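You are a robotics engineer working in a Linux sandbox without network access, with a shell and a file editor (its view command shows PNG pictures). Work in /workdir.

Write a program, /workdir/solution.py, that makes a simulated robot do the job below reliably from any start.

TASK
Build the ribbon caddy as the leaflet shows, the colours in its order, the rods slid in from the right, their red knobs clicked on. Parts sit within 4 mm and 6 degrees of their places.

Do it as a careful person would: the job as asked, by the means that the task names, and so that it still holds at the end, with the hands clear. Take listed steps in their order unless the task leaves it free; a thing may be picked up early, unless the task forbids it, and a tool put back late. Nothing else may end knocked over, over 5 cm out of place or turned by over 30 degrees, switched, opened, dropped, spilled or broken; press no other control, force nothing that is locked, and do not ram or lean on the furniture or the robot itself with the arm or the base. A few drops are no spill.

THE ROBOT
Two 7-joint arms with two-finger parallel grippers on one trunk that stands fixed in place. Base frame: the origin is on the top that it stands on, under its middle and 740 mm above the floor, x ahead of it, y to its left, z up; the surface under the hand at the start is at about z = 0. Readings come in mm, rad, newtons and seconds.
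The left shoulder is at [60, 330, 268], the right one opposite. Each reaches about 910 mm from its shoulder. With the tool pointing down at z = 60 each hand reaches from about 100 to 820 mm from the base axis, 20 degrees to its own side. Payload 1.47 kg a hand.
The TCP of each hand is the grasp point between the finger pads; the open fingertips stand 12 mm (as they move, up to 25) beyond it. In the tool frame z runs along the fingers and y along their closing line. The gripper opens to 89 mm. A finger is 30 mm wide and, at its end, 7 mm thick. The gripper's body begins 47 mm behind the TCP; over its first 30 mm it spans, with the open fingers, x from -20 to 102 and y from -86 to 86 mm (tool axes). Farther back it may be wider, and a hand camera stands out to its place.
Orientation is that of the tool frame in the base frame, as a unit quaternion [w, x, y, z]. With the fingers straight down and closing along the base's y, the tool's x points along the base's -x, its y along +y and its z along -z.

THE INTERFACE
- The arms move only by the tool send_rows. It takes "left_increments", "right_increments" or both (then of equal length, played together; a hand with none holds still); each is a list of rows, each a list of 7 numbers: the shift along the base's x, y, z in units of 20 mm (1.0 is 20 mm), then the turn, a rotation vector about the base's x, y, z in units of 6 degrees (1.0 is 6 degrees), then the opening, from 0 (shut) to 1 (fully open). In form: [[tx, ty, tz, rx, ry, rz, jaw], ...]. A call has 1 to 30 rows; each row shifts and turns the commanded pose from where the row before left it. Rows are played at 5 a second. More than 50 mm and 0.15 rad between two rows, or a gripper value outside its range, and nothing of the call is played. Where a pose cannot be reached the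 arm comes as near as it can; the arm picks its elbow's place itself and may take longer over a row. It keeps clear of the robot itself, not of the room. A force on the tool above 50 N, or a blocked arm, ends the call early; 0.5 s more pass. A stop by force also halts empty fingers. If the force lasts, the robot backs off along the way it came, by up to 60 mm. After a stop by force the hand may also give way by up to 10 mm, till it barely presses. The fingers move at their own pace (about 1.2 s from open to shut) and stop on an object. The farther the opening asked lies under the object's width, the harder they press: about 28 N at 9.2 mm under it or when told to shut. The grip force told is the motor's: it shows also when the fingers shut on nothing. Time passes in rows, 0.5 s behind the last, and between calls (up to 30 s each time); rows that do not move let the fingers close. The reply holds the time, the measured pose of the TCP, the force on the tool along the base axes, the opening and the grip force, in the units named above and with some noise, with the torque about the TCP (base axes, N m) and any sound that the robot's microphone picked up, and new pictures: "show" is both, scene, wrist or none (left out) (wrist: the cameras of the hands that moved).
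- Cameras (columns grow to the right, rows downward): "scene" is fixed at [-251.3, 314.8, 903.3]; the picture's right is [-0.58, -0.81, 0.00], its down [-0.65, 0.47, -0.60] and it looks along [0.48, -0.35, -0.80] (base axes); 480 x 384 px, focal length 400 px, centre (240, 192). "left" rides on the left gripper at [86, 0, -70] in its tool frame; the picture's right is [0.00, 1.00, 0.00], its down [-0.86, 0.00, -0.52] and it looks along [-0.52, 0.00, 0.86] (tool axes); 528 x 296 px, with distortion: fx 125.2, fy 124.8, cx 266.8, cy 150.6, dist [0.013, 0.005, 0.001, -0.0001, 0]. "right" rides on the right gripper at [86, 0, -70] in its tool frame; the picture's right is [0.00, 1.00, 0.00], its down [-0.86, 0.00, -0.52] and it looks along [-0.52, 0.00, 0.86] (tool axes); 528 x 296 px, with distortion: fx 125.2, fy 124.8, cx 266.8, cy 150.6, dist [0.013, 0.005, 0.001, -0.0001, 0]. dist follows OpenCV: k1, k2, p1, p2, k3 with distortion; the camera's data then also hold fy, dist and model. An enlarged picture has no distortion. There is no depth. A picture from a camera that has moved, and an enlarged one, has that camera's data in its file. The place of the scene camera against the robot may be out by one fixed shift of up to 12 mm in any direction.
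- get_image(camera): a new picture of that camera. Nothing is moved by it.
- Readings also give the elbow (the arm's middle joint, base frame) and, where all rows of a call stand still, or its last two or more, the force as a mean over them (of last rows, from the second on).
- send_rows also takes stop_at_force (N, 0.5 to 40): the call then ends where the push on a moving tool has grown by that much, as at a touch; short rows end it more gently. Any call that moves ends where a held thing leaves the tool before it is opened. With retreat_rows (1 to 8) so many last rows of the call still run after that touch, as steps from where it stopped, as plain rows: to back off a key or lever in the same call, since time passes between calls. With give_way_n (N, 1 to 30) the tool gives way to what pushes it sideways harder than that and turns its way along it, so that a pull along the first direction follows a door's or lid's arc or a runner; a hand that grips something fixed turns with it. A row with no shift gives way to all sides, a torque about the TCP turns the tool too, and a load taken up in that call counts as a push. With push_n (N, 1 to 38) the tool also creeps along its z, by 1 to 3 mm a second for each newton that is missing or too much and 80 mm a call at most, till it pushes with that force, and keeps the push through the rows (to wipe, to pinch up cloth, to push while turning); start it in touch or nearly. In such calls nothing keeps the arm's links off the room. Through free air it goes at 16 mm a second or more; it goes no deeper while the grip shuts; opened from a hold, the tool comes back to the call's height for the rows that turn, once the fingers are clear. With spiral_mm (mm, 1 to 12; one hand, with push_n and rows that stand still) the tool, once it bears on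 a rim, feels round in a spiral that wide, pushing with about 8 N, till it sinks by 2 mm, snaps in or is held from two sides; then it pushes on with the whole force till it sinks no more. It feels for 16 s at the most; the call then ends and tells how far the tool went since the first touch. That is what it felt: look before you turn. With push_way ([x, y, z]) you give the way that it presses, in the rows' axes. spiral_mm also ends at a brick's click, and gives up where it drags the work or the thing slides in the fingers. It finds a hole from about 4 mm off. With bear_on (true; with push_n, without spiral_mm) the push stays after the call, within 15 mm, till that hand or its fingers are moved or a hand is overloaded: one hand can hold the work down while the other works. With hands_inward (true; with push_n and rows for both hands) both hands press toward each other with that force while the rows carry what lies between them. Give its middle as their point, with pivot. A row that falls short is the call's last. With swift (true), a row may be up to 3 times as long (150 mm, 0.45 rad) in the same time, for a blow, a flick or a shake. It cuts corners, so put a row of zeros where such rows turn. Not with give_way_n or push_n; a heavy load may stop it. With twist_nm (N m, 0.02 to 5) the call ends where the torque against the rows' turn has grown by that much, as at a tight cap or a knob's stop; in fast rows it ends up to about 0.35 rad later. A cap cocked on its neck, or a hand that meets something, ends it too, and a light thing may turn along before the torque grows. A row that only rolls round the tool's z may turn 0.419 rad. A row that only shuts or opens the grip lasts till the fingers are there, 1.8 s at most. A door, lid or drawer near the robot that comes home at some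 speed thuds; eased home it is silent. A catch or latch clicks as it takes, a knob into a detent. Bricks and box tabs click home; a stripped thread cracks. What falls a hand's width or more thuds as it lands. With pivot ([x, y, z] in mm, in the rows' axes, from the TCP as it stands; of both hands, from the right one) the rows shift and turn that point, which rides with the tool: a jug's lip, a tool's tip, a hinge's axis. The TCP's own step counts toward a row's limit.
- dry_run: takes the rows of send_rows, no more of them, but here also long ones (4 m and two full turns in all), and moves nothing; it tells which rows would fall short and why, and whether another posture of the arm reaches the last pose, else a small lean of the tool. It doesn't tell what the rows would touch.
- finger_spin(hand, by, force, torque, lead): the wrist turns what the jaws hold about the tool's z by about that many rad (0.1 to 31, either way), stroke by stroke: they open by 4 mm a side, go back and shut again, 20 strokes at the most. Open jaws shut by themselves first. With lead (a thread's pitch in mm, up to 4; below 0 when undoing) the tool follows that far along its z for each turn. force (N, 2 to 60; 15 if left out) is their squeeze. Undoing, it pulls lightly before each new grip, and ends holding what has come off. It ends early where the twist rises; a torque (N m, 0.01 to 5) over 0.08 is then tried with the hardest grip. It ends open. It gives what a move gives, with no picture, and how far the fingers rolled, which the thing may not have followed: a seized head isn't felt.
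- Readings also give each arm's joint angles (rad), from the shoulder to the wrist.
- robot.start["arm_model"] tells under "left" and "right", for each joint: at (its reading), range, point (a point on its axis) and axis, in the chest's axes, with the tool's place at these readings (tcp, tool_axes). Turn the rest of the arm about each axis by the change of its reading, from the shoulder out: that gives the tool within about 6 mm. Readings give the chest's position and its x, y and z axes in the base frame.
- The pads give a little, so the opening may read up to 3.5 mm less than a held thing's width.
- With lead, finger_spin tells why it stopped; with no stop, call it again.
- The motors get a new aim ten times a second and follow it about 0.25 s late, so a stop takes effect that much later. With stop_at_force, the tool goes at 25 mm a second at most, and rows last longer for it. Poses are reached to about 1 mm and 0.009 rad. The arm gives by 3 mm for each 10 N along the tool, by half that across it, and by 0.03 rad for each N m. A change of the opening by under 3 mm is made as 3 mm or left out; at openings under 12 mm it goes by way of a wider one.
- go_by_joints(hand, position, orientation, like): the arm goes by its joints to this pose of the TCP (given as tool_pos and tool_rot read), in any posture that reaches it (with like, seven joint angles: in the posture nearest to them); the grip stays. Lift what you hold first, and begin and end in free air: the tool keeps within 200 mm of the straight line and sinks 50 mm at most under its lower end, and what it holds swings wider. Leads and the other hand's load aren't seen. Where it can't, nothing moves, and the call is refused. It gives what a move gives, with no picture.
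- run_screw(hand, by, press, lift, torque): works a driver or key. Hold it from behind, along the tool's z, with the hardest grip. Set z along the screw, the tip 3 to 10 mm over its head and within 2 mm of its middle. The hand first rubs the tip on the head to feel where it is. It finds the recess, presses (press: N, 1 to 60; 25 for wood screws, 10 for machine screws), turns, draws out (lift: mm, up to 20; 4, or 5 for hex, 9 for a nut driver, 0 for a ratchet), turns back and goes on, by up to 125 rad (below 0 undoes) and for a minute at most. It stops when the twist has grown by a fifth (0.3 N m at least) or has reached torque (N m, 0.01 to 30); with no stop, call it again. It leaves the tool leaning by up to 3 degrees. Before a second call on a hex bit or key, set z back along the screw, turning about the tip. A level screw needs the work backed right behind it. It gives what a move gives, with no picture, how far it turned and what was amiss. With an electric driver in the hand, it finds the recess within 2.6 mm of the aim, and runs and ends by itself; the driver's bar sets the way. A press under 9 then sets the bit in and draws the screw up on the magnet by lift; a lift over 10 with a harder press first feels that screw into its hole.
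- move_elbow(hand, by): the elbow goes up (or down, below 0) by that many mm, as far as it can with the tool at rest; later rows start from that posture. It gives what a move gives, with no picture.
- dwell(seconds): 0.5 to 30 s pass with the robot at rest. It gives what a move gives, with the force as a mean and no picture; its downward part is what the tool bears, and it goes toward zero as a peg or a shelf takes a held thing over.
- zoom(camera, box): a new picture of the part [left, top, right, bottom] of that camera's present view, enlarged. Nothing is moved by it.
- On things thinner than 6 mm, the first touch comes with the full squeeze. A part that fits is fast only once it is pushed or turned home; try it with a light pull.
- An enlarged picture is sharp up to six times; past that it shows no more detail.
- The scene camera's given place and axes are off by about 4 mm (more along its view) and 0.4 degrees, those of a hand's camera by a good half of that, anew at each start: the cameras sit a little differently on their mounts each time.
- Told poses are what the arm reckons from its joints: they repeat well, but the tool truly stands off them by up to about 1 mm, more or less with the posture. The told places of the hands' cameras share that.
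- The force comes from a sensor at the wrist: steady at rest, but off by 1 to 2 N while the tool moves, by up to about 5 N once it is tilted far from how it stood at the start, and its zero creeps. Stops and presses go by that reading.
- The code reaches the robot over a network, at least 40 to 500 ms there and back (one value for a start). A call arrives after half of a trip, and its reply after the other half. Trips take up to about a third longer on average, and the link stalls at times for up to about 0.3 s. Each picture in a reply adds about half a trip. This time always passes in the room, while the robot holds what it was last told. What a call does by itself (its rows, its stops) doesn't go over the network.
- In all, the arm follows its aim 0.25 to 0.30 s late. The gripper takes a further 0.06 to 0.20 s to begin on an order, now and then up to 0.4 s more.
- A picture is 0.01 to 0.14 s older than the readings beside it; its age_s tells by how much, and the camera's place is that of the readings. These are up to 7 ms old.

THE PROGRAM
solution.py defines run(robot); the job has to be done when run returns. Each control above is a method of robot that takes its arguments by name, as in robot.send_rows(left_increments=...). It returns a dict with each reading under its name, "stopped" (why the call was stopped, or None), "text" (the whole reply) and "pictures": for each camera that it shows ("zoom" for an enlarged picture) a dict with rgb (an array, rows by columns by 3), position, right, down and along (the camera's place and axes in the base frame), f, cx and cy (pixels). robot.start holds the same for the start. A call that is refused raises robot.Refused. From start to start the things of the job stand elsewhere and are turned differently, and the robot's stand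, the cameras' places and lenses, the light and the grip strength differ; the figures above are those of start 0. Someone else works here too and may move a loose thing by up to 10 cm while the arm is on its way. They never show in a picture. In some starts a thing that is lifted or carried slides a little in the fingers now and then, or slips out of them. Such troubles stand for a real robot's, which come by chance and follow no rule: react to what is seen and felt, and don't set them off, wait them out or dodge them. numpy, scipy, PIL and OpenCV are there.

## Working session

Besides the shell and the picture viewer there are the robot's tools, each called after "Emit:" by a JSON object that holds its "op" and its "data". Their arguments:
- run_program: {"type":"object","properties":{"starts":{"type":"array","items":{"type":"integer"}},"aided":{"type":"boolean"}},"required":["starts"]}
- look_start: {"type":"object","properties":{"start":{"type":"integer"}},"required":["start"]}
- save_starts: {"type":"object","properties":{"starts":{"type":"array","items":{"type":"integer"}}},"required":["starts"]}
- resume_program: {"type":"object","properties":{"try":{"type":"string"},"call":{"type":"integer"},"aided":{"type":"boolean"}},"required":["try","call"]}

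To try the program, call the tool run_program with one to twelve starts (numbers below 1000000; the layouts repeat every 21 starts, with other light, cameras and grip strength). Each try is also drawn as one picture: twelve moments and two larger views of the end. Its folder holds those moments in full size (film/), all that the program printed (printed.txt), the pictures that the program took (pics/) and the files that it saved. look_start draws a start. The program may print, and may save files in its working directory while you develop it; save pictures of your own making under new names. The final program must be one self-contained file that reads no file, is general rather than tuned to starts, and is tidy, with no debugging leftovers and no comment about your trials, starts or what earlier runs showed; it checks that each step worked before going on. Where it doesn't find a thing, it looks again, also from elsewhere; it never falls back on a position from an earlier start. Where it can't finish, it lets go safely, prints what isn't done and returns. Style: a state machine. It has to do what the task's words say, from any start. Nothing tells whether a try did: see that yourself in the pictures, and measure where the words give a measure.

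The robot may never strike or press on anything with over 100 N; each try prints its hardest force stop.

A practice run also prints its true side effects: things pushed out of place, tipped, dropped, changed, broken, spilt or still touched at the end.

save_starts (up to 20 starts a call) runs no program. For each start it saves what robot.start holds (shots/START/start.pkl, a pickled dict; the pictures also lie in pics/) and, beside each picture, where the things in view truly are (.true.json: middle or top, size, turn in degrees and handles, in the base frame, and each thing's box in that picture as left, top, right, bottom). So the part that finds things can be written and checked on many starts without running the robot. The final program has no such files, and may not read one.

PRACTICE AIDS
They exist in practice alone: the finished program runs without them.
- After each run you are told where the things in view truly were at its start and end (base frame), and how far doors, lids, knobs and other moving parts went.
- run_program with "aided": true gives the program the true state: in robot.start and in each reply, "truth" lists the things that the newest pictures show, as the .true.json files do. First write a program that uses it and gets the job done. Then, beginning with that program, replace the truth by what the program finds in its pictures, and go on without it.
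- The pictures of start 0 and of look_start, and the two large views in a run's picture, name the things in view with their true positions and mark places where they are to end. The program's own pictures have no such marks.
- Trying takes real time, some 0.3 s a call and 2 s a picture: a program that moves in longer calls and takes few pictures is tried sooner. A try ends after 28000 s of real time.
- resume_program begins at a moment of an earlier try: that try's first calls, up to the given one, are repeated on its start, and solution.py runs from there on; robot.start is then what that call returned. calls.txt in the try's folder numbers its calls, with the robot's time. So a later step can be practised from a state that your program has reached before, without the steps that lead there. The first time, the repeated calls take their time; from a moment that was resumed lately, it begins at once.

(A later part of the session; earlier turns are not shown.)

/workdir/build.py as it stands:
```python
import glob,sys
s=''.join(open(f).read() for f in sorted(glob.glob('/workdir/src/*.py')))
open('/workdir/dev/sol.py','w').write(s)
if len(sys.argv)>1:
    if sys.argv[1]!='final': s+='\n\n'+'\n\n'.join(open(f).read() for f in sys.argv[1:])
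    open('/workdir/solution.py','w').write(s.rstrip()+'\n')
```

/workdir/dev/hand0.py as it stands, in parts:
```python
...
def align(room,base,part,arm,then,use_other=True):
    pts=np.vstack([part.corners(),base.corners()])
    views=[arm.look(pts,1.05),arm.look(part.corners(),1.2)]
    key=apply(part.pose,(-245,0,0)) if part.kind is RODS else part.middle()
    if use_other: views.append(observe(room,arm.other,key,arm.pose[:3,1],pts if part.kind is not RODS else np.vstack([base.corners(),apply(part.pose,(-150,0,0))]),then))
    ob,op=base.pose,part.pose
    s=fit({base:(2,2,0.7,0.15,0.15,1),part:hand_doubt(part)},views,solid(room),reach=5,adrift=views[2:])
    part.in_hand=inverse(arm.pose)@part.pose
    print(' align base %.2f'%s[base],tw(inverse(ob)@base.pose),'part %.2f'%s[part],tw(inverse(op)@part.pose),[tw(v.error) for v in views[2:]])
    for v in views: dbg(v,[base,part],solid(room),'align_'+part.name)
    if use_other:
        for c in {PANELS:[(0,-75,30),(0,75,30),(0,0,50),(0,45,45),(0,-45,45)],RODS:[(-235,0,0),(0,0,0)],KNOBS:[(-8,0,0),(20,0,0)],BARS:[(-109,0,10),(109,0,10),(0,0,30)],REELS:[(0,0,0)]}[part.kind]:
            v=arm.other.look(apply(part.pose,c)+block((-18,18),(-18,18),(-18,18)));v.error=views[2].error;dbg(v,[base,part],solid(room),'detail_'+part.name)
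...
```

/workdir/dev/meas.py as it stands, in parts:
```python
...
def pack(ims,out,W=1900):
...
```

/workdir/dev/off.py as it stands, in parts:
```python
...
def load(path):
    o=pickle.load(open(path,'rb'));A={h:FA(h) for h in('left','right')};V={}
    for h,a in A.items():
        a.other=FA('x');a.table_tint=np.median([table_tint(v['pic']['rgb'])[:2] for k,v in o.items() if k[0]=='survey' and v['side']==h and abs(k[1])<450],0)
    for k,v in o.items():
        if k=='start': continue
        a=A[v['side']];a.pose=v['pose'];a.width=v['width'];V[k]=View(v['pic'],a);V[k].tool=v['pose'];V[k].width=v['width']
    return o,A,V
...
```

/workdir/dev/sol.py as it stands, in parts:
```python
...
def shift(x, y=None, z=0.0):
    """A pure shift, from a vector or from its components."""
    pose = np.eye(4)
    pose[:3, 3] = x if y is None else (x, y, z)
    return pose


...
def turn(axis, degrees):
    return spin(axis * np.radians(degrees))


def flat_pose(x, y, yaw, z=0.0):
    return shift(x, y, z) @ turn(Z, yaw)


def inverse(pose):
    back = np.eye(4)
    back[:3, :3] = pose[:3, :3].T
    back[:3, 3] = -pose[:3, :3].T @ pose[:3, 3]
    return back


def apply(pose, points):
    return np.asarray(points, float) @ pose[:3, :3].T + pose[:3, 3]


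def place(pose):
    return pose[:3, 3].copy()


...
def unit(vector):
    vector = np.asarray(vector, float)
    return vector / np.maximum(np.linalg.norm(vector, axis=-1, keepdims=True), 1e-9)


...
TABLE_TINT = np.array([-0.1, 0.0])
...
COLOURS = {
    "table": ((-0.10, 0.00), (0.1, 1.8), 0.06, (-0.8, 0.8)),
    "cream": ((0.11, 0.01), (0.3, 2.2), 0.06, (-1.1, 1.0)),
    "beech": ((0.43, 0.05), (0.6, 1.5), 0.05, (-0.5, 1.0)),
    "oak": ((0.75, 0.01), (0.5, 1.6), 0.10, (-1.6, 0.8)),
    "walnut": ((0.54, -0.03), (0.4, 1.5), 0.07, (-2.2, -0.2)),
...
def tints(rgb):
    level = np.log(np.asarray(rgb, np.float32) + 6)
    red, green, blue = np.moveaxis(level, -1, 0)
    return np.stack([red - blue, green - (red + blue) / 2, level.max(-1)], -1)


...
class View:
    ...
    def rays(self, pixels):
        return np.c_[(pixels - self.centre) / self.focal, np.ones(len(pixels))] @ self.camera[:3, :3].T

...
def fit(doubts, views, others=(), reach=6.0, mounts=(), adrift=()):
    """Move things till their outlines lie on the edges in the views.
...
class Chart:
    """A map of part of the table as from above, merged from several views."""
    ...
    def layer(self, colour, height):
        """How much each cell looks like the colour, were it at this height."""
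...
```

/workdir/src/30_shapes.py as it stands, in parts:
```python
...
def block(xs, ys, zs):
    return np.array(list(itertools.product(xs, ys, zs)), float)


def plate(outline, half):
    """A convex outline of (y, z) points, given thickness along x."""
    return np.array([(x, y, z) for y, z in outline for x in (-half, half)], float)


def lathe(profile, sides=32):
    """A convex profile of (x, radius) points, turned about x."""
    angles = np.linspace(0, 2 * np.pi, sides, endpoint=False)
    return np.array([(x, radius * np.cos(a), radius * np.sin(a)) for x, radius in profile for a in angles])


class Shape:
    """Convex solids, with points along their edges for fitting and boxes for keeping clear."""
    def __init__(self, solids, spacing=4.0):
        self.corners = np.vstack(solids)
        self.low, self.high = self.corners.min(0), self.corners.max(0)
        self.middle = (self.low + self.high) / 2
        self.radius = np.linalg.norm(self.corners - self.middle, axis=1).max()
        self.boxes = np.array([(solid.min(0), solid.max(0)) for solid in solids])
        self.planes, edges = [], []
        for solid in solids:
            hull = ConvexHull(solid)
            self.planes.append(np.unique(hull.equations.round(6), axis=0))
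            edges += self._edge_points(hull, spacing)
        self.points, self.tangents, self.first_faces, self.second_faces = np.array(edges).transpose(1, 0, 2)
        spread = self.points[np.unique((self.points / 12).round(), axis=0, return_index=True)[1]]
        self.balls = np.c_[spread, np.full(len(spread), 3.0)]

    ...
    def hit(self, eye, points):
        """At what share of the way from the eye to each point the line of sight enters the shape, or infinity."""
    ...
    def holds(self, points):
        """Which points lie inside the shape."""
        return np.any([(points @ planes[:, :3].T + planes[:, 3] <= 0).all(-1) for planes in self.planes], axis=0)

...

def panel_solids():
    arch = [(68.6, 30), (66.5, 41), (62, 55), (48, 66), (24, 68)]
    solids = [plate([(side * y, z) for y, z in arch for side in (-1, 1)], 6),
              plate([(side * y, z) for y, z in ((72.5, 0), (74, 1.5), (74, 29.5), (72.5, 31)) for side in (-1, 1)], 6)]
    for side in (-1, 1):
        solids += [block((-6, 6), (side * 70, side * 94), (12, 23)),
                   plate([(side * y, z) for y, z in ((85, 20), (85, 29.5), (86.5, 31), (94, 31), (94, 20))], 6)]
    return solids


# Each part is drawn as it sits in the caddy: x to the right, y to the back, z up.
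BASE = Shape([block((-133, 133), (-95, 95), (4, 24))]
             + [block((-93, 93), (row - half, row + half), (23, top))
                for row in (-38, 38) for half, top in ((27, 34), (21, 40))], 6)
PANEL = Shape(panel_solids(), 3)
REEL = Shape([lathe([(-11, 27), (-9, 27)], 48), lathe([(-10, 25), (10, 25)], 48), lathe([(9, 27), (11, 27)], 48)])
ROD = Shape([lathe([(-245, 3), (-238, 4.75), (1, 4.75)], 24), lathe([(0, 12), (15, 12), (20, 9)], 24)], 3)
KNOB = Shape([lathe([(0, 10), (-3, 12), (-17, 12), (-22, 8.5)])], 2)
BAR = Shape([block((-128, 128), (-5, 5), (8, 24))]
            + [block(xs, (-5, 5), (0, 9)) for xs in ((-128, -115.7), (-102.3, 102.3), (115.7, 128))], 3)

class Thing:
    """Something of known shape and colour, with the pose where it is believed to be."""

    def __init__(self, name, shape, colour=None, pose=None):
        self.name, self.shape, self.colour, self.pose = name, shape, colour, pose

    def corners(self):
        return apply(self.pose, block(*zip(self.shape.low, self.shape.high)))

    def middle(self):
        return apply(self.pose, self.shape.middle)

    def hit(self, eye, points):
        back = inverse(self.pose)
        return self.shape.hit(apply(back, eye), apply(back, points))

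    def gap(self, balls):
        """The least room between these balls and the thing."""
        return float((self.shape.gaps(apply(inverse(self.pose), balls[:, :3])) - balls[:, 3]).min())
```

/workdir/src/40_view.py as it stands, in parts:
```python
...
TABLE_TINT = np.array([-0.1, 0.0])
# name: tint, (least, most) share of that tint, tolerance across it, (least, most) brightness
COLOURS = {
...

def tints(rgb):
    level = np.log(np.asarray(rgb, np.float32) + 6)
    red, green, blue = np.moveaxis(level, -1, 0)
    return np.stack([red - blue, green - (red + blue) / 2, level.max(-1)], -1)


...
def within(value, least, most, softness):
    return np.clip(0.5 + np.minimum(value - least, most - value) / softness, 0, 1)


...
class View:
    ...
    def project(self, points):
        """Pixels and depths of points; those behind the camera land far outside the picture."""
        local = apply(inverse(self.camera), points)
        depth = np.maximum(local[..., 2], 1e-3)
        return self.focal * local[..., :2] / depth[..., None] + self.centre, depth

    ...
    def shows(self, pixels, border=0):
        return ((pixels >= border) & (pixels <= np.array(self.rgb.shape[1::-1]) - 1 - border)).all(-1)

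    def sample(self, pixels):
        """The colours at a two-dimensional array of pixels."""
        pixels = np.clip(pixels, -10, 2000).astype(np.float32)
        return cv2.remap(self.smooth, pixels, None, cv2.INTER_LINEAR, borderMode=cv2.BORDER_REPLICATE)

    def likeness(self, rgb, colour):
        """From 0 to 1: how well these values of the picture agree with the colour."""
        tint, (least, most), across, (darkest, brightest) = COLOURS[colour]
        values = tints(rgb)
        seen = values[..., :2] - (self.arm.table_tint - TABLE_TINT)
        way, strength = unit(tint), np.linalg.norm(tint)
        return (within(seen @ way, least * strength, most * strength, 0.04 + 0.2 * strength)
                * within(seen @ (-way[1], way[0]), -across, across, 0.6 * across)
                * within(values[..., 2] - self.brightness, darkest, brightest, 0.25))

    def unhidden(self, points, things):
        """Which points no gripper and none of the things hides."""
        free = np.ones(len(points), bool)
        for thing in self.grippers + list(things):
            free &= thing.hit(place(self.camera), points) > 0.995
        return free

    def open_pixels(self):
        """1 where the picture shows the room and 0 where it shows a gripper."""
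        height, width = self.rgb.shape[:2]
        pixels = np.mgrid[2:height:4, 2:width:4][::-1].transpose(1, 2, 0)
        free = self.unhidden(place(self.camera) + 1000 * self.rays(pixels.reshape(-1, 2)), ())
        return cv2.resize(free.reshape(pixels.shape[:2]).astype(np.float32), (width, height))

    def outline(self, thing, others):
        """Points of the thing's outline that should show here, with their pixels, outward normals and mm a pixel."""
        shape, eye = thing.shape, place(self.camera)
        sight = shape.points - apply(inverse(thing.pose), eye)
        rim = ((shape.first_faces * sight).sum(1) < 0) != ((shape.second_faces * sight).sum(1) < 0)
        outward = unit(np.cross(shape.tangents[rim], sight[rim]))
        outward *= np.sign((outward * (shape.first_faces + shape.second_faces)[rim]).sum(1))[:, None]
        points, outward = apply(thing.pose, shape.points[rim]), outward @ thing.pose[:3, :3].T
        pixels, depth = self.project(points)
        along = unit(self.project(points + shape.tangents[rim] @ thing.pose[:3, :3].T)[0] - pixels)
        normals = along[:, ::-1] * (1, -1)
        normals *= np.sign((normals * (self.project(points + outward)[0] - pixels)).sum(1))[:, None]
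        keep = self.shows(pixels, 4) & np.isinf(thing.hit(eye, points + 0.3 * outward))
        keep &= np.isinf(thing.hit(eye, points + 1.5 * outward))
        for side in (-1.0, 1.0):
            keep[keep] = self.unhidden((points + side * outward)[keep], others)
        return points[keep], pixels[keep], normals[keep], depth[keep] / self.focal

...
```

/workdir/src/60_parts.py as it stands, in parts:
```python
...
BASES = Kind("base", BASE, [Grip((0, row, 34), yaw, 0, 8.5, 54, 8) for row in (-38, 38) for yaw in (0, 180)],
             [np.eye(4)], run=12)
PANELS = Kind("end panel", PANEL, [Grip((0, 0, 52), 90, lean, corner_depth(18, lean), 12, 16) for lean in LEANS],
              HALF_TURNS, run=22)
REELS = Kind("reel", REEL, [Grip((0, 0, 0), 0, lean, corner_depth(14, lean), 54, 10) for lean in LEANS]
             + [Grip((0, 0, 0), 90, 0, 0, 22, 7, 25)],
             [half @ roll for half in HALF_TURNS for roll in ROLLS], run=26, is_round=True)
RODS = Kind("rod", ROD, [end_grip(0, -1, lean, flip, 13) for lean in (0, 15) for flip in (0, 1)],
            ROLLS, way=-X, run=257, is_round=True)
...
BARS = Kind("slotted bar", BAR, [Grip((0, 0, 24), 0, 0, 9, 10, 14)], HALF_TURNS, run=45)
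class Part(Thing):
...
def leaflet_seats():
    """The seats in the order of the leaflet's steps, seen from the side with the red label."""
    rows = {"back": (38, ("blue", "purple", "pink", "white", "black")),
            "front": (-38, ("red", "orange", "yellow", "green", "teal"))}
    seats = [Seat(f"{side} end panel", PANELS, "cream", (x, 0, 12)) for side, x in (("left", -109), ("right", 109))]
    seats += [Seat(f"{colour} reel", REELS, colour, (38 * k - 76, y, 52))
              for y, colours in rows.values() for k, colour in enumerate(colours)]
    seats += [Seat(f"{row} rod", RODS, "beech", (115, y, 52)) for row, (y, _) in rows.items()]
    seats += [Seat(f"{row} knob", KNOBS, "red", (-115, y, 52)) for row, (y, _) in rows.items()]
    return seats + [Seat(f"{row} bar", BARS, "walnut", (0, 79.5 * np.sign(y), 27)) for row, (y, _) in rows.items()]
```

View /tmp/a.png

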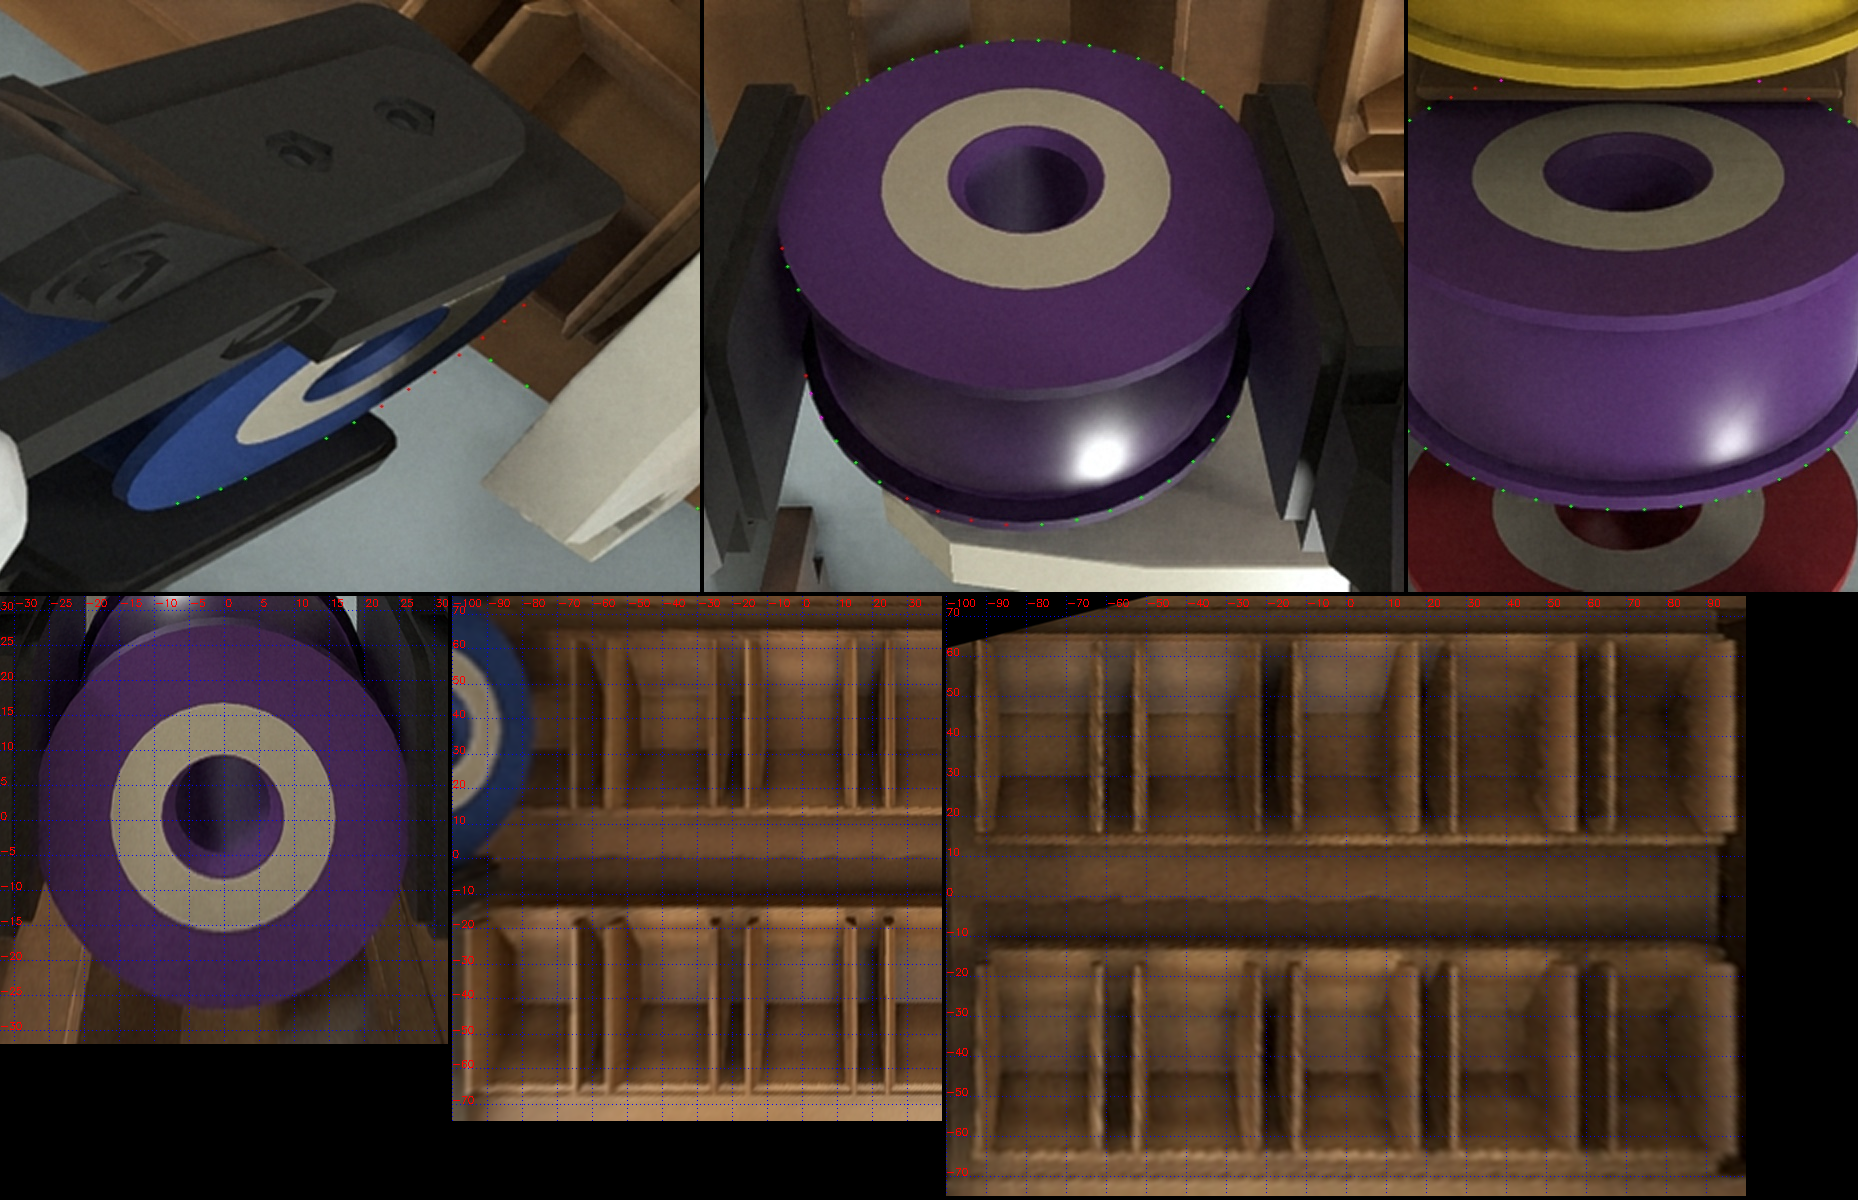

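```bash
cd /workdir && python3 - <<'E'
s=open('src/30_shapes.py').read()
a=s.index('def panel_solids');b=s.index('PANEL = Shape')
s=s[:a]+'''def panel_solids():
    arch = ((68.2, 31), (62, 54), (50, 64), (18, 68))
    tab = ((72, 0), (74, 2), (74.4, 30.2), (73, 31.7))
    ear = ((85.6, 20), (85.6, 30.2), (87, 31.7), (94, 31.7), (94, 20))
    solids = [plate([(side * y, z) for y, z in half for side in (-1, 1)], 6) for half in (arch, tab)]
    for side in (-1, 1):
        solids += [block((-6, 6), (side * 70, side * 94), (12.3, 24)), plate([(side * y, z) for y, z in ear], 6)]
    return solids


# Each part is drawn as it sits in the caddy: x to the right, y to the back, z up.
ROW = 39.0
BASE = Shape([block((-133, 133), (-95, 95), (4, 24))]
             + [block((-93, 93), (row - half, row + half), (23, top))
                for row in (-ROW, ROW) for half, top in ((27, 34), (21, 40))], 6)
'''+s[b:]
open('src/30_shapes.py','w').write(s)
s=open('src/60_parts.py').read()
s=s.replace('(-38, 38)','(-ROW, ROW)').replace('"back": (38,','"back": (ROW,').replace('"front": (-38,','"front": (-ROW,').replace('y, 52))\n              for y, colours','y, 51.5))\n              for y, colours').replace('115, y, 52)','115, y, 53)').replace('79.5 * np.sign(y), 27','80 * np.sign(y), 28')
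open('src/60_parts.py','w').write(s)
E
python3 build.py; cat > /tmp/t3.py <<'E'
import sys; sys.path.insert(0,'dev')
from off import *
names='red orange yellow green teal blue purple pink white black'.split()
from collections import defaultdict
D=defaultdict(list);ims=[]
for s in (0,1,2,4,5,6,7,8,9):
    o,A,V=load(f'runs/007_start{s}/out.pkl');T=o['start']['truth'];P=[];cols=iter(names)
    for t in T:
        n=t['name'];c=t['centre']
        if 'base' in n: P.append(Part(BASES,'oak',flat_pose(*c[:2],t['yaw'])))
        if 'panel' in n: P.append(Part(PANELS,'cream',flat_pose(*c[:2],t['yaw']+90,c[2]-34)))
        if 'slotted' in n: P.append(Part(BARS,'walnut',flat_pose(*c[:2],t['yaw'],c[2]-12)))
        if 'satin' in n: P.append(Part(REELS,next(cols),flat_pose(*c[:2],t['yaw']+90,c[2])))
        if 'reel rod' in n: P.append(Part(RODS,'beech',flat_pose(*c[:2],t['yaw']+90,c[2])@shift(112.5,0,0)))
    vs=[v for k,v in V.items() if k[0] in ('cal','survey')]
    fit({P[0]:(5,5,0,0,0,3)},vs,reach=8,mounts=list(A.values()))
    for v in vs:
        px=np.mgrid[0:296:2,0:528:2][::-1].transpose(1,2,0).reshape(-1,2);pts=place(v.camera)+1000*v.rays(px)
        H=np.array([t.hit(place(v.camera),pts) for t in P+v.grippers]);idx=np.where(np.isfinite(H.min(0)),H.argmin(0),-1).reshape(148,264)
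        val=tints(v.smooth[::2,::2])-np.r_[v.arm.table_tint-TABLE_TINT,v.brightness]
        for i,t in enumerate(P):
            m=ndimage.binary_erosion(idx==i)
            if m.sum()>10: D[t.colour,s,v.arm.side].append(val[m])
    if s in(0,2,5):
        ch=Chart([v for k,v in V.items() if k[0]=='survey'],(-70,-780),(700,800));ims.append(cv2.cvtColor((ch.layer('cream',62)[::-1,::-1]*255).astype(np.uint8),8))
meas.pack(ims,'/tmp/a.png',1700)
pickle.dump(D,open('/tmp/cols.pkl','wb'))
for c in COLOURS:
    L=[np.vstack(v) for k,v in D.items() if k[0]==c]
    if not L: continue
    a=np.vstack(L);m=np.median(a,0);w=unit(m[:2]);st=np.linalg.norm(m[:2]);med=np.array([np.median(l,0) for l in L])
    print(c,m,'share',np.percentile(a[:,:2]@w/st,[2,10,90,98]),'med',(med[:,:2]@w/st).min().round(2),(med[:,:2]@w/st).max().round(2),'across',np.percentile(a[:,:2]@(-w[1],w[0]),[2,98]),'bright',np.percentile(a[:,2],[2,10,90,98]))
E
python3 /tmp/t3.py
```

```text
cream [0.09 0.01 0.04] share [0.42 0.57 1.6  2.16] med 0.69 1.32 across [-0.02  0.01] bright [-0.88 -0.56  0.28  0.35]
beech [0.42 0.05 0.11] share [0.79 0.9  1.15 1.29] med 0.91 1.06 across [-0.02  0.01] bright [-0.32 -0.08  0.22  0.28]
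oak [ 0.71  0.02 -0.27] share [0.6  0.79 1.24 1.57] med 0.97 1.03 across [-0.05  0.05] bright [-1.25 -0.85  0.08  0.23]
walnut [ 0.43 -0.04 -0.75] share [0.23 0.52 1.32 1.44] med 0.77 1.11 across [-0.05  0.04] bright [-1.27 -1.07 -0.54 -0.45]
red [ 0.95 -0.53 -0.42] share [0.12 0.28 1.12 1.17] med 0.89 1.05 across [-0.13  0.11] bright [-1.51 -0.97  0.03  0.22]
orange [ 1.25  0.02 -0.35] share [0.08 0.21 1.21 1.3 ] med 0.83 1.19 across [-0.16  0.12] bright [-1.42 -0.92  0.2   0.34]
yellow [ 1.25  0.42 -0.13] share [0.15 0.23 1.24 1.33] med 0.44 1.09 across [-0.17  0.06] bright [-1.18 -0.74  0.23  0.35]
green [-0.03  0.53 -0.54] share [-0.02  0.19  1.16  1.23] med 0.84 1.07 across [-0.28  0.09] bright [-1.31 -0.97 -0.15  0.05]
teal [-0.9   0.44 -0.4 ] share [-0.04  0.19  1.17  1.27] med 0.98 1.02 across [-0.07  0.03] bright [-0.93 -0.75 -0.1   0.06]
blue [-0.75 -0.12 -0.71] share [-0.29 -0.12  1.23  1.33] med 0.32 1.15 across [-0.05  0.11] bright [-1.94 -1.28 -0.13  0.04]
purple [-0.15 -0.49 -0.64] share [-0.41 -0.12  1.21  1.3 ] med -0.29 1.13 across [-0.09  0.57] bright [-1.69 -1.2  -0.2  -0.03]
pink [ 0.35 -0.32 -0.16] share [0.36 0.66 1.21 1.46] med 0.92 1.18 across [-0.06  0.28] bright [-1.21 -0.69  0.26  0.38]
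white [ 0.09  0.01 -0.02] share [0.4  0.6  1.98 2.96] med 0.87 1.13 across [-0.07  0.03] bright [-1.13 -0.76  0.29  0.42]
black [ 0.11 -0.01 -1.22] share [-0.32  0.01  3.42  5.89] med 0.37 1.63 across [-0.05  0.08] bright [-2.24 -1.62 -0.39 -0.06]
```

View /tmp/a.png

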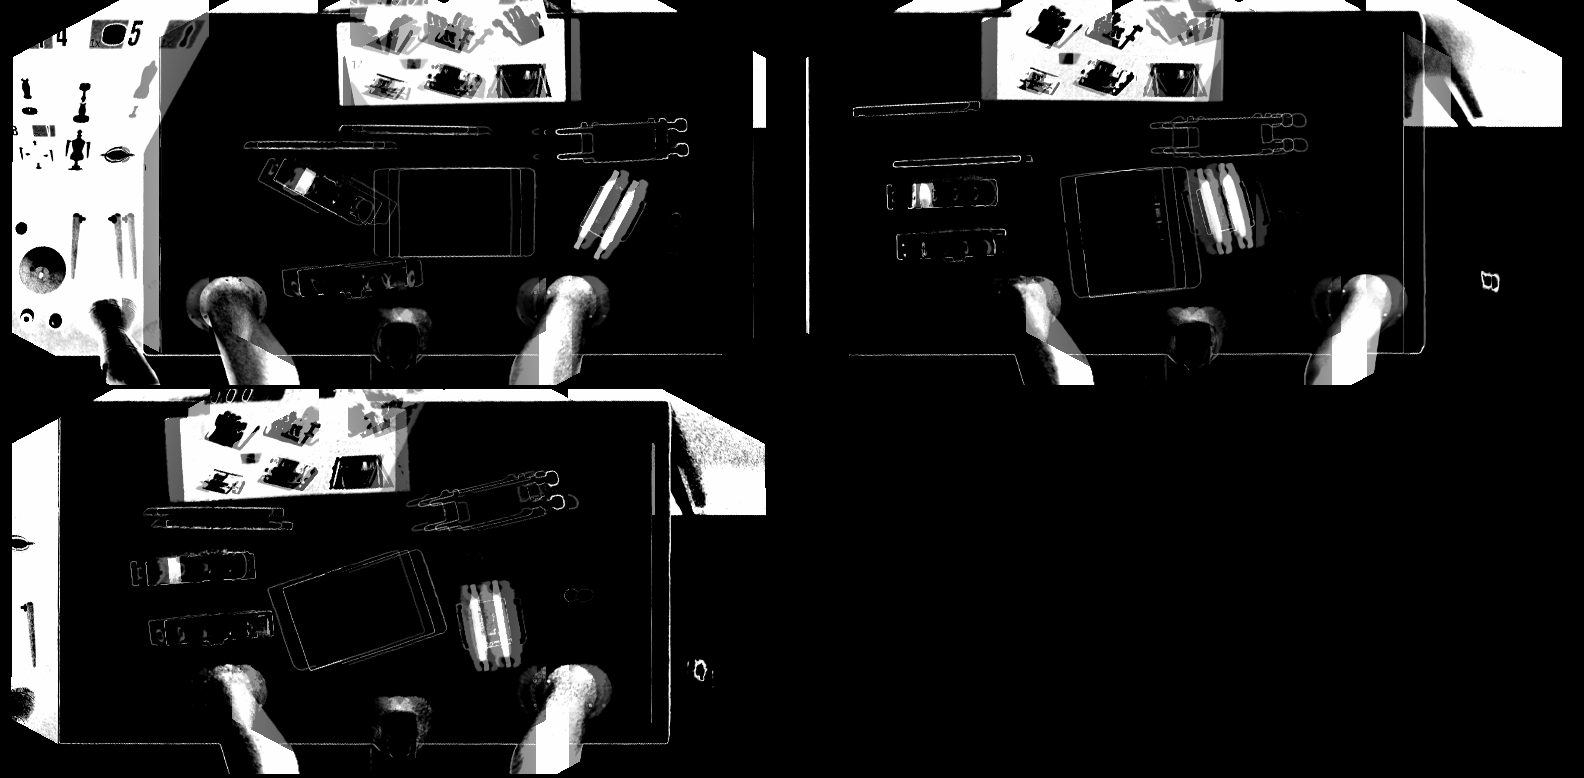

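```bash
cd /workdir && python3 - <<'E'
s=open('src/40_view.py').read()
a=s.index('# name: tint');b=s.index('def tints')
s=s[:a]+'''# name: hue (the tint's direction), (least, most) strength of the tint, tolerance across it, (least, most) brightness
COLOURS = {
    "table": (180, (0.01, 0.22), 0.06, (-1.0, 0.8)),
    "cream": (6, (0.01, 0.25), 0.06, (-1.2, 1.0)),
    "beech": (7, (0.27, 0.62), 0.05, (-0.7, 1.0)),
    "oak": (1, (0.38, 1.20), 0.10, (-1.6, 0.8)),
    "walnut": (-4, (0.15, 0.72), 0.07, (-2.2, -0.25)),
    "label": (-29, (0.35, 1.70), 0.16, (-2.4, 0.6)),
    "red": (-29, (0.62, 1.90), 0.17, (-1.8, 0.8)),
    "orange": (2, (0.92, 2.10), 0.16, (-1.2, 0.9)),
    "yellow": (19, (0.70, 2.30), 0.17, (-1.4, 0.9)),
    "green": (94, (0.28, 1.10), 0.22, (-1.8, 0.6)),
    "teal": (154, (0.40, 1.80), 0.20, (-1.8, 0.6)),
    "blue": (189, (0.42, 1.50), 0.16, (-2.0, 0.6)),
    "purple": (251, (0.28, 1.00), 0.18, (-2.0, 0.6)),
    "pink": (-44, (0.22, 0.72), 0.11, (-1.2, 0.9)),
    "white": (6, (0.01, 0.28), 0.08, (-0.9, 1.0)),
    "black": (0, (-0.12, 0.34), 0.10, (-4.0, -0.7)),
}


'''+s[b:]
s=s.replace('''        tint, (least, most), across, (darkest, brightest) = COLOURS[colour]''','''        hue, (least, most), across, (darkest, brightest) = COLOURS[colour]''').replace('''        way, strength = unit(tint), np.linalg.norm(tint)
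        return (within(seen @ way, least * strength, most * strength, 0.04 + 0.2 * strength)''','''        way = turn(Z, hue)[:2, 0]
        return (within(seen @ way, least, most, 0.03 + 0.12 * most)''')
s=s.replace('''    def open_pixels(self):
        """1 where the picture shows the room and 0 where it shows a gripper."""''','''    def open_pixels(self, things):
        """1 where the picture shows the room and 0 where it shows a gripper or one of the things."""''').replace('self.rays(pixels.reshape(-1, 2)), ())','self.rays(pixels.reshape(-1, 2)), things)')
s=s.replace('''    def outline(self''','''    def surface(self, thing, others):
        """How well the picture agrees with the thing's colour, at a spread of the spots where the thing should show."""
        eye, points = place(self.camera), apply(thing.pose, thing.shape.inner)
        points = eye + np.minimum(thing.hit(eye, points), 1)[:, None] * (points - eye)
        pixels = self.project(points)[0]
        pixels = pixels[self.shows(pixels) & self.unhidden(points, [other for other in others if other is not thing])]
        return self.likeness(self.sample(pixels[None])[0], thing.colour) if len(pixels) else np.zeros(0)

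    def outline(self''')
s+='''def fill(thing, views, others):
    """The share of the thing's visible surface that has its colour."""
    values = np.concatenate([view.surface(thing, others) for view in views])
    return float(values.sum() / max(len(values), 10))


'''
open('src/40_view.py','w').write(s)
s=open('src/30_shapes.py').read()
s=s.replace('''        self.balls = np.c_''','''        scatter = np.random.default_rng(0).uniform(self.low, self.high, (2000, 3))
        self.inner = scatter[self.holds(scatter)][:250]
        self.balls = np.c_''')
s=s.replace('''

class Thing:''','''
# What else stands on the table. A holder is drawn about the part that lies in it.
TRAY = Shape([block((-22, 22), (-27, 27), (-31, -17.5)), block((-22, 22), (-21, 21), (-31, -11.5))], 50)
PANEL_RACK = Shape([block((-24, 24), (-54, 54), (-6, 12))], 50)
ROD_RACK = Shape([block((-196, -26), (-28, 28), (-17, 6))], 50)
LEAFLET = Shape([block((25 * step - 5, 230), (-235, 235), (0, 45 * step + 45)) for step in range(6)], 500)
COLUMN = Shape([lathe([(0, 66), (16, 66)], 16), lathe([(0, 54), (320, 54)], 16)], 500)
POST = Shape([lathe([(0, 56), (125, 60)], 16)], 500)
BEYOND_TABLE = Shape([block((-300, 900), (-400, 400), (0, 300))], 500)


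class Thing:''')
open('src/30_shapes.py','w').write(s)
E
cat > src/45_find.py <<'E'
# ---------------------------------------------------------------------------
# Finding things on the table
# ---------------------------------------------------------------------------

def level_doubt(pose, reach=6.0, height=0.5, tilt=0.0):
    """The doubt about a thing that rests on one of its sides, along and about its own axes."""
    upright = np.abs(pose[2, :3]) > 0.7
    return np.r_[np.where(upright, height, reach), np.where(upright, reach, tilt)]


class Chart:
    """A map of part of the table as from above, merged from several views."""

    CELL = 2.0

    def __init__(self, views, low, high, screens=()):
        """The screens are things that hide the table and are left out of the map."""
        self.views = views
        self.grid = np.mgrid[low[0]:high[0]:self.CELL, low[1]:high[1]:self.CELL, 0:1][..., 0].transpose(1, 2, 0)
        self.open = [view.open_pixels(screens) for view in views]
        self.allowed = np.ones(self.grid.shape[:2], bool)

    def layer(self, colour, height):
        """How much each cell looks like the colour in all the views, were it at this height."""
        points = self.grid + height * Z
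        total, weights = np.zeros(points.shape[:2]), np.full(points.shape[:2], 1e-4)
        for view, open_pixels in zip(self.views, self.open):
            pixels = np.clip(view.project(points)[0], -10, 2000).astype(np.float32)
            weight = cv2.remap(open_pixels, pixels, None, cv2.INTER_NEAREST)
            weight = weight * unit(points - place(view.camera))[..., 2] ** 4
            like = view.likeness(view.smooth, colour).astype(np.float32)
            total += weight * cv2.remap(like, pixels, None, cv2.INTER_LINEAR, borderMode=cv2.BORDER_REPLICATE)
            weights += weight
        return (total / weights).astype(np.float32) ** 2

    def spots(self, shape, colour, stance, height, count):
        """The poses, best first, where a slice through the shape in this stance best matches the colour."""
        layer = self.layer(colour, height)
        centred = shift(-apply(stance, shape.middle) * (1, 1, 0)) @ stance
        half = int(shape.radius / self.CELL) + 8
        cells = np.mgrid[-half:half + 1, -half:half + 1, 0:1][..., 0].transpose(1, 2, 0) * self.CELL + height * Z
        inside = shape.holds(apply(inverse(centred), cells))
        away = ndimage.distance_transform_edt(~inside) * self.CELL
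        ring = (away > 3) & (away < 13)
        stencil = (inside / inside.sum() - 0.7 * ring / ring.sum()).astype(np.float32)
        best, best_yaw = np.zeros_like(layer), np.zeros_like(layer)
        for yaw in np.arange(0, 180, np.clip(300 / shape.radius, 2.5, 15)):
            turned = cv2.warpAffine(stencil, cv2.getRotationMatrix2D((half, half), yaw, 1), stencil.shape)
            score = cv2.filter2D(layer, -1, turned, borderType=cv2.BORDER_CONSTANT)
            best_yaw[score > best] = yaw
            best = np.maximum(best, score)
        best *= self.allowed
        spots = []
        while len(spots) < 2 * count and best.max() > 0.15:
            cell = np.unravel_index(best.argmax(), best.shape)
            level = flat_pose(*self.grid[cell][:2], best_yaw[cell])
            spots += [level @ centred, level @ turn(Z, 180) @ centred]
            extent = np.abs(cells[inside][:, :2]).max(0) + 8
            best[(np.abs(apply(inverse(level), self.grid)[..., :2]) < extent).all(-1)] = 0
        return spots

    def nearest_views(self, point):
        showing = [view for view in self.views if view.shows(view.project(point)[0])]
        return sorted(showing, key=lambda view: np.linalg.norm(place(view.camera) - point))[:3]

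    def merit(self, thing, others, reach):
        """Fit the thing on its level, and tell from 0 to 1 how well the pictures bear it out."""
        views = self.nearest_views(thing.middle())
        if not views:
            return 0.0
        return fit({thing: level_doubt(thing.pose)}, views, others, reach)[thing] * fill(thing, views, others)

    def find(self, shape, colour, stances, count, others=()):
        """Up to count poses of things of this shape and colour, each with its merit, best first."""
        found = []
        for stance, height in stances:
            for pose in self.spots(shape, colour, stance, height, count + 2):
                thing = Thing(colour, shape, colour, pose)
                found.append((self.merit(thing, others, 8), thing))
        distinct = []
        for merit, thing in sorted(found, key=lambda entry: -entry[0]):
            inner = apply(thing.pose, shape.inner)
            rivals = [*others, *(other for _, other in distinct)]
            if all(other.shape.holds(apply(inverse(other.pose), inner)).mean() < 0.15 for other in rivals):
                distinct.append((merit, thing))
        return [(merit, thing.pose) for merit, thing in distinct[:count]]


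E
python3 build.py; cat > /tmp/t.py <<'E'
import sys; sys.path.insert(0,'dev')
from off import *
names='red orange yellow green teal blue purple pink white black'.split()
for s in map(int,sys.argv[1:]):
    o,A,V=load(f'runs/007_start{s}/out.pkl');t0=time.time()
    T=o['start']['truth']
    sv=[v for k,v in V.items() if k[0]=='survey']
    scr=[Thing('c',COLUMN,pose=shift(60,y,0)@turn(Y,-90)) for y in(330,-330)]+[Thing('p',POST,pose=turn(Y,-90))]
    ch=Chart(sv,(-70,-800),(720,800),scr)
    tb=ch.layer('table',0)>0.4; ys=ch.grid[0,:,1][tb.mean(0)>0.25]
    ch=Chart(sv,(-70,ys.min()),(720,ys.max()),scr)
    m=ndimage.binary_opening(ch.layer('cream',8)>0.5,iterations=2)&(ch.grid[...,0]>420)
    lab,n=ndimage.label(m);c=ch.grid[lab==1+np.bincount(lab.ravel())[1:].argmax()];x0=c[:,0].min();f=c[c[:,0]<x0+50]
    r=[(ys.min(),ys.max()),'leaf',x0,f[:,1].min(),f[:,1].max()]
    scr.append(Thing('l',LEAFLET,pose=shift(x0,(f[:,1].min()+f[:,1].max())/2,0)))
    ch=Chart(sv,(-70,ys.min()),(720,ys.max()),scr)
    (m,P),=ch.find(BASE,'oak',[(np.eye(4),22)],1,scr);base=Thing('b',BASE,'oak',P)
    fit({base:(5,5,0,0,0,3)},[v for k,v in V.items() if k[0] in ('cal','survey')],reach=8,mounts=list(A.values()))
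    r+=['base %.2f'%m];al=scr+[base]
    for n,sh,col,st,h,c in [('panel',PANEL,'cream',shift(0,0,6),68,2),('rod',ROD,'beech',shift(0,0,17),17,2),('bar',BAR,'walnut',np.eye(4),20,2)]+[('satin',REEL,c,shift(0,0,31),46,1) for c in names]+[('knob',KNOB,'red',turn(Y,90),13,2)]:
        f=[(m,Thing(col,sh,col,p)) for m,p in ch.find(sh,col,[(st,h)],c+1,al)]
        e=[min([np.linalg.norm(np.array(t['centre'])-p.middle()) for t in T if n in t['name']]+[99]) for _,p in f[:c]]
        r.append('%s %s e%.0f'%(col[:3],'/'.join('%.0f'%(x*100) for x,_ in f),min(e+[99]) if n=='rod' else max(e+[0])))
        for _,p in f[:c]: al.append(p)
    print(s,*r,'%.0fs'%(time.time()-t0))
E
export OMP_NUM_THREADS=1; python3 /tmp/t.py 0 1 2 4 5 & python3 /tmp/t.py 6 7 8 9; wait
```

```text
6 (np.float64(-618.0), np.float64(578.0)) leaf 512.0 -210.0 208.0 base 0.96 cre 78/54/2 e99 bee 97/95 e1 wal 96/86/8 e2 red 72/4 e1 ora 63 e0 yel 59 e0 gre 77 e0 tea 67 e1 blu 60 e1 pur 76 e2 pin 73 e1 whi 85/9 e1 bla 41/37 e99 red 87/86 e99 27s
7 (np.float64(-718.0), np.float64(474.0)) leaf 514.0 -314.0 104.0 base 0.60 cre 94/77/7 e1 bee 95/95 e1 wal 96/92/34 e1 red 62/4 e2 ora 55 e2 yel 63 e0 gre 59/6 e1 tea 68/5 e1 blu 74 e0 pur 60 e1 pin 68/5 e0 whi 75/8 e1 bla 67/34 e1 red 89/82 e99 27s
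8 (np.float64(-518.0), np.float64(680.0)) leaf 516.0 -110.0 314.0 base 0.91 cre 91/89/2 e1 bee 96/92 e1 wal 94/68 e1 red 52/4 e1 ora 62 e0 yel 81 e1 gre 72 e1 tea 66 e0 blu 68 e1 pur 60 e0 pin 73/6 e1 whi 84/6 e1 bla 81/31 e0 red 90/88 e99 27s
9 (np.float64(-720.0), np.float64(480.0)) leaf 522.0 -328.0 98.0 base 0.74 cre 93/20/6 e29 bee 95/95 e1 wal 94/75 e1 red 58/5 e2 ora 46 e1 yel 59 e1 gre 61 e1 tea 68 e0 blu 53 e1 pur 63/5 e1 pin 77/5 e1 whi 86/4 e1 bla 70/42 e1 red 95/85 e99 27s
0 (np.float64(-720.0), np.float64(480.0)) leaf 516.0 -322.0 106.0 base 0.89 cre 96/96/9 e1 bee 95/93 e1 wal 94/91/49 e0 red 59/2 e2 ora 17/5 e19 yel 71 e0 gre 32 e5 tea 68 e0 blu 61 e1 pur 54 e1 pin 38/10 e14 whi 85/9 e1 bla 70/35 e1 red 92/86 e99 30s
1 (np.float64(-622.0), np.float64(580.0)) leaf 516.0 -60.0 252.0 base 0.87 cre 93/86/81 e1 bee 93/91 e1 wal 97/90 e0 red 78/4 e0 ora 62 e0 yel 73 e1 gre 70 e0 tea 74 e1 blu 68 e0 pur 76 e1 pin 81 e1 whi 83/9 e0 bla 50/45 e15 red 88/76 e99 28s
2 (np.float64(-418.0), np.float64(780.0)) leaf 526.0 -38.0 382.0 base 0.92 cre 92/91/2 e2 bee 94/92 e2 wal 97/74/50 e1 red 76 e2 ora 62/6 e1 yel 67 e1 gre 63/2 e1 tea 69 e0 blu 78/4 e0 pur 77 e1 pin 82 e1 whi 79/6 e1 bla 86/40 e0 red 84/71 e99 27s
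4 (np.float64(-718.0), np.float64(482.0)) leaf 514.0 -312.0 114.0 base 0.86 cre 94/89/16 e1 bee 95/92 e1 wal 94/91 e1 red 72/4 e0 ora 32 e4 yel 65 e1 gre 63 e1 tea 70/5 e0 blu 50/3 e1 pur 63 e0 pin 77 e0 whi 86/16 e0 bla 72/46 e1 red 90/87 e99 27s
5 (np.float64(-520.0), np.float64(678.0)) leaf 496.0 8.0 430.0 base 0.91 cre 89/84/2 e2 bee 94/91 e1 wal 94/92/39 e1 red 69/5 e1 ora 39 e1 yel 74 e1 gre 63/5 e0 tea 71 e1 blu 66/3 e1 pur 52 e1 pin 84 e1 whi 89/7 e1 bla 83/39 e1 red 90/88 e99 26s
```

```bash
cd /workdir && cat > /tmp/t3.py <<'E'
import sys; sys.path.insert(0,'dev')
from off import *
ims=[]
for s in (1,6,4,9):
    o,A,V=load(f'runs/007_start{s}/out.pkl');T=o['start']['truth'];c=np.array([t for t in T if 'satin' in t['name']][-1]['centre'])
    sv=sorted([v for k,v in V.items() if k[0]=='survey'],key=lambda v:np.linalg.norm(place(v.camera)-c))
    v=sv[0];ims.append(v.rgb[...,::-1].copy());ims.append(cv2.cvtColor((v.likeness(v.smooth,'black')*255).astype(np.uint8),8))
    t=tints(v.smooth)[...,0]-(v.arm.table_tint-TABLE_TINT)[0];ims.append(cv2.applyColorMap(np.clip((t+0.2)*255,0,255).astype(np.uint8),cv2.COLORMAP_JET))
meas.pack(ims,'/tmp/a.png',1700)
E
python3 /tmp/t3.py
```

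```text
(no output)
```

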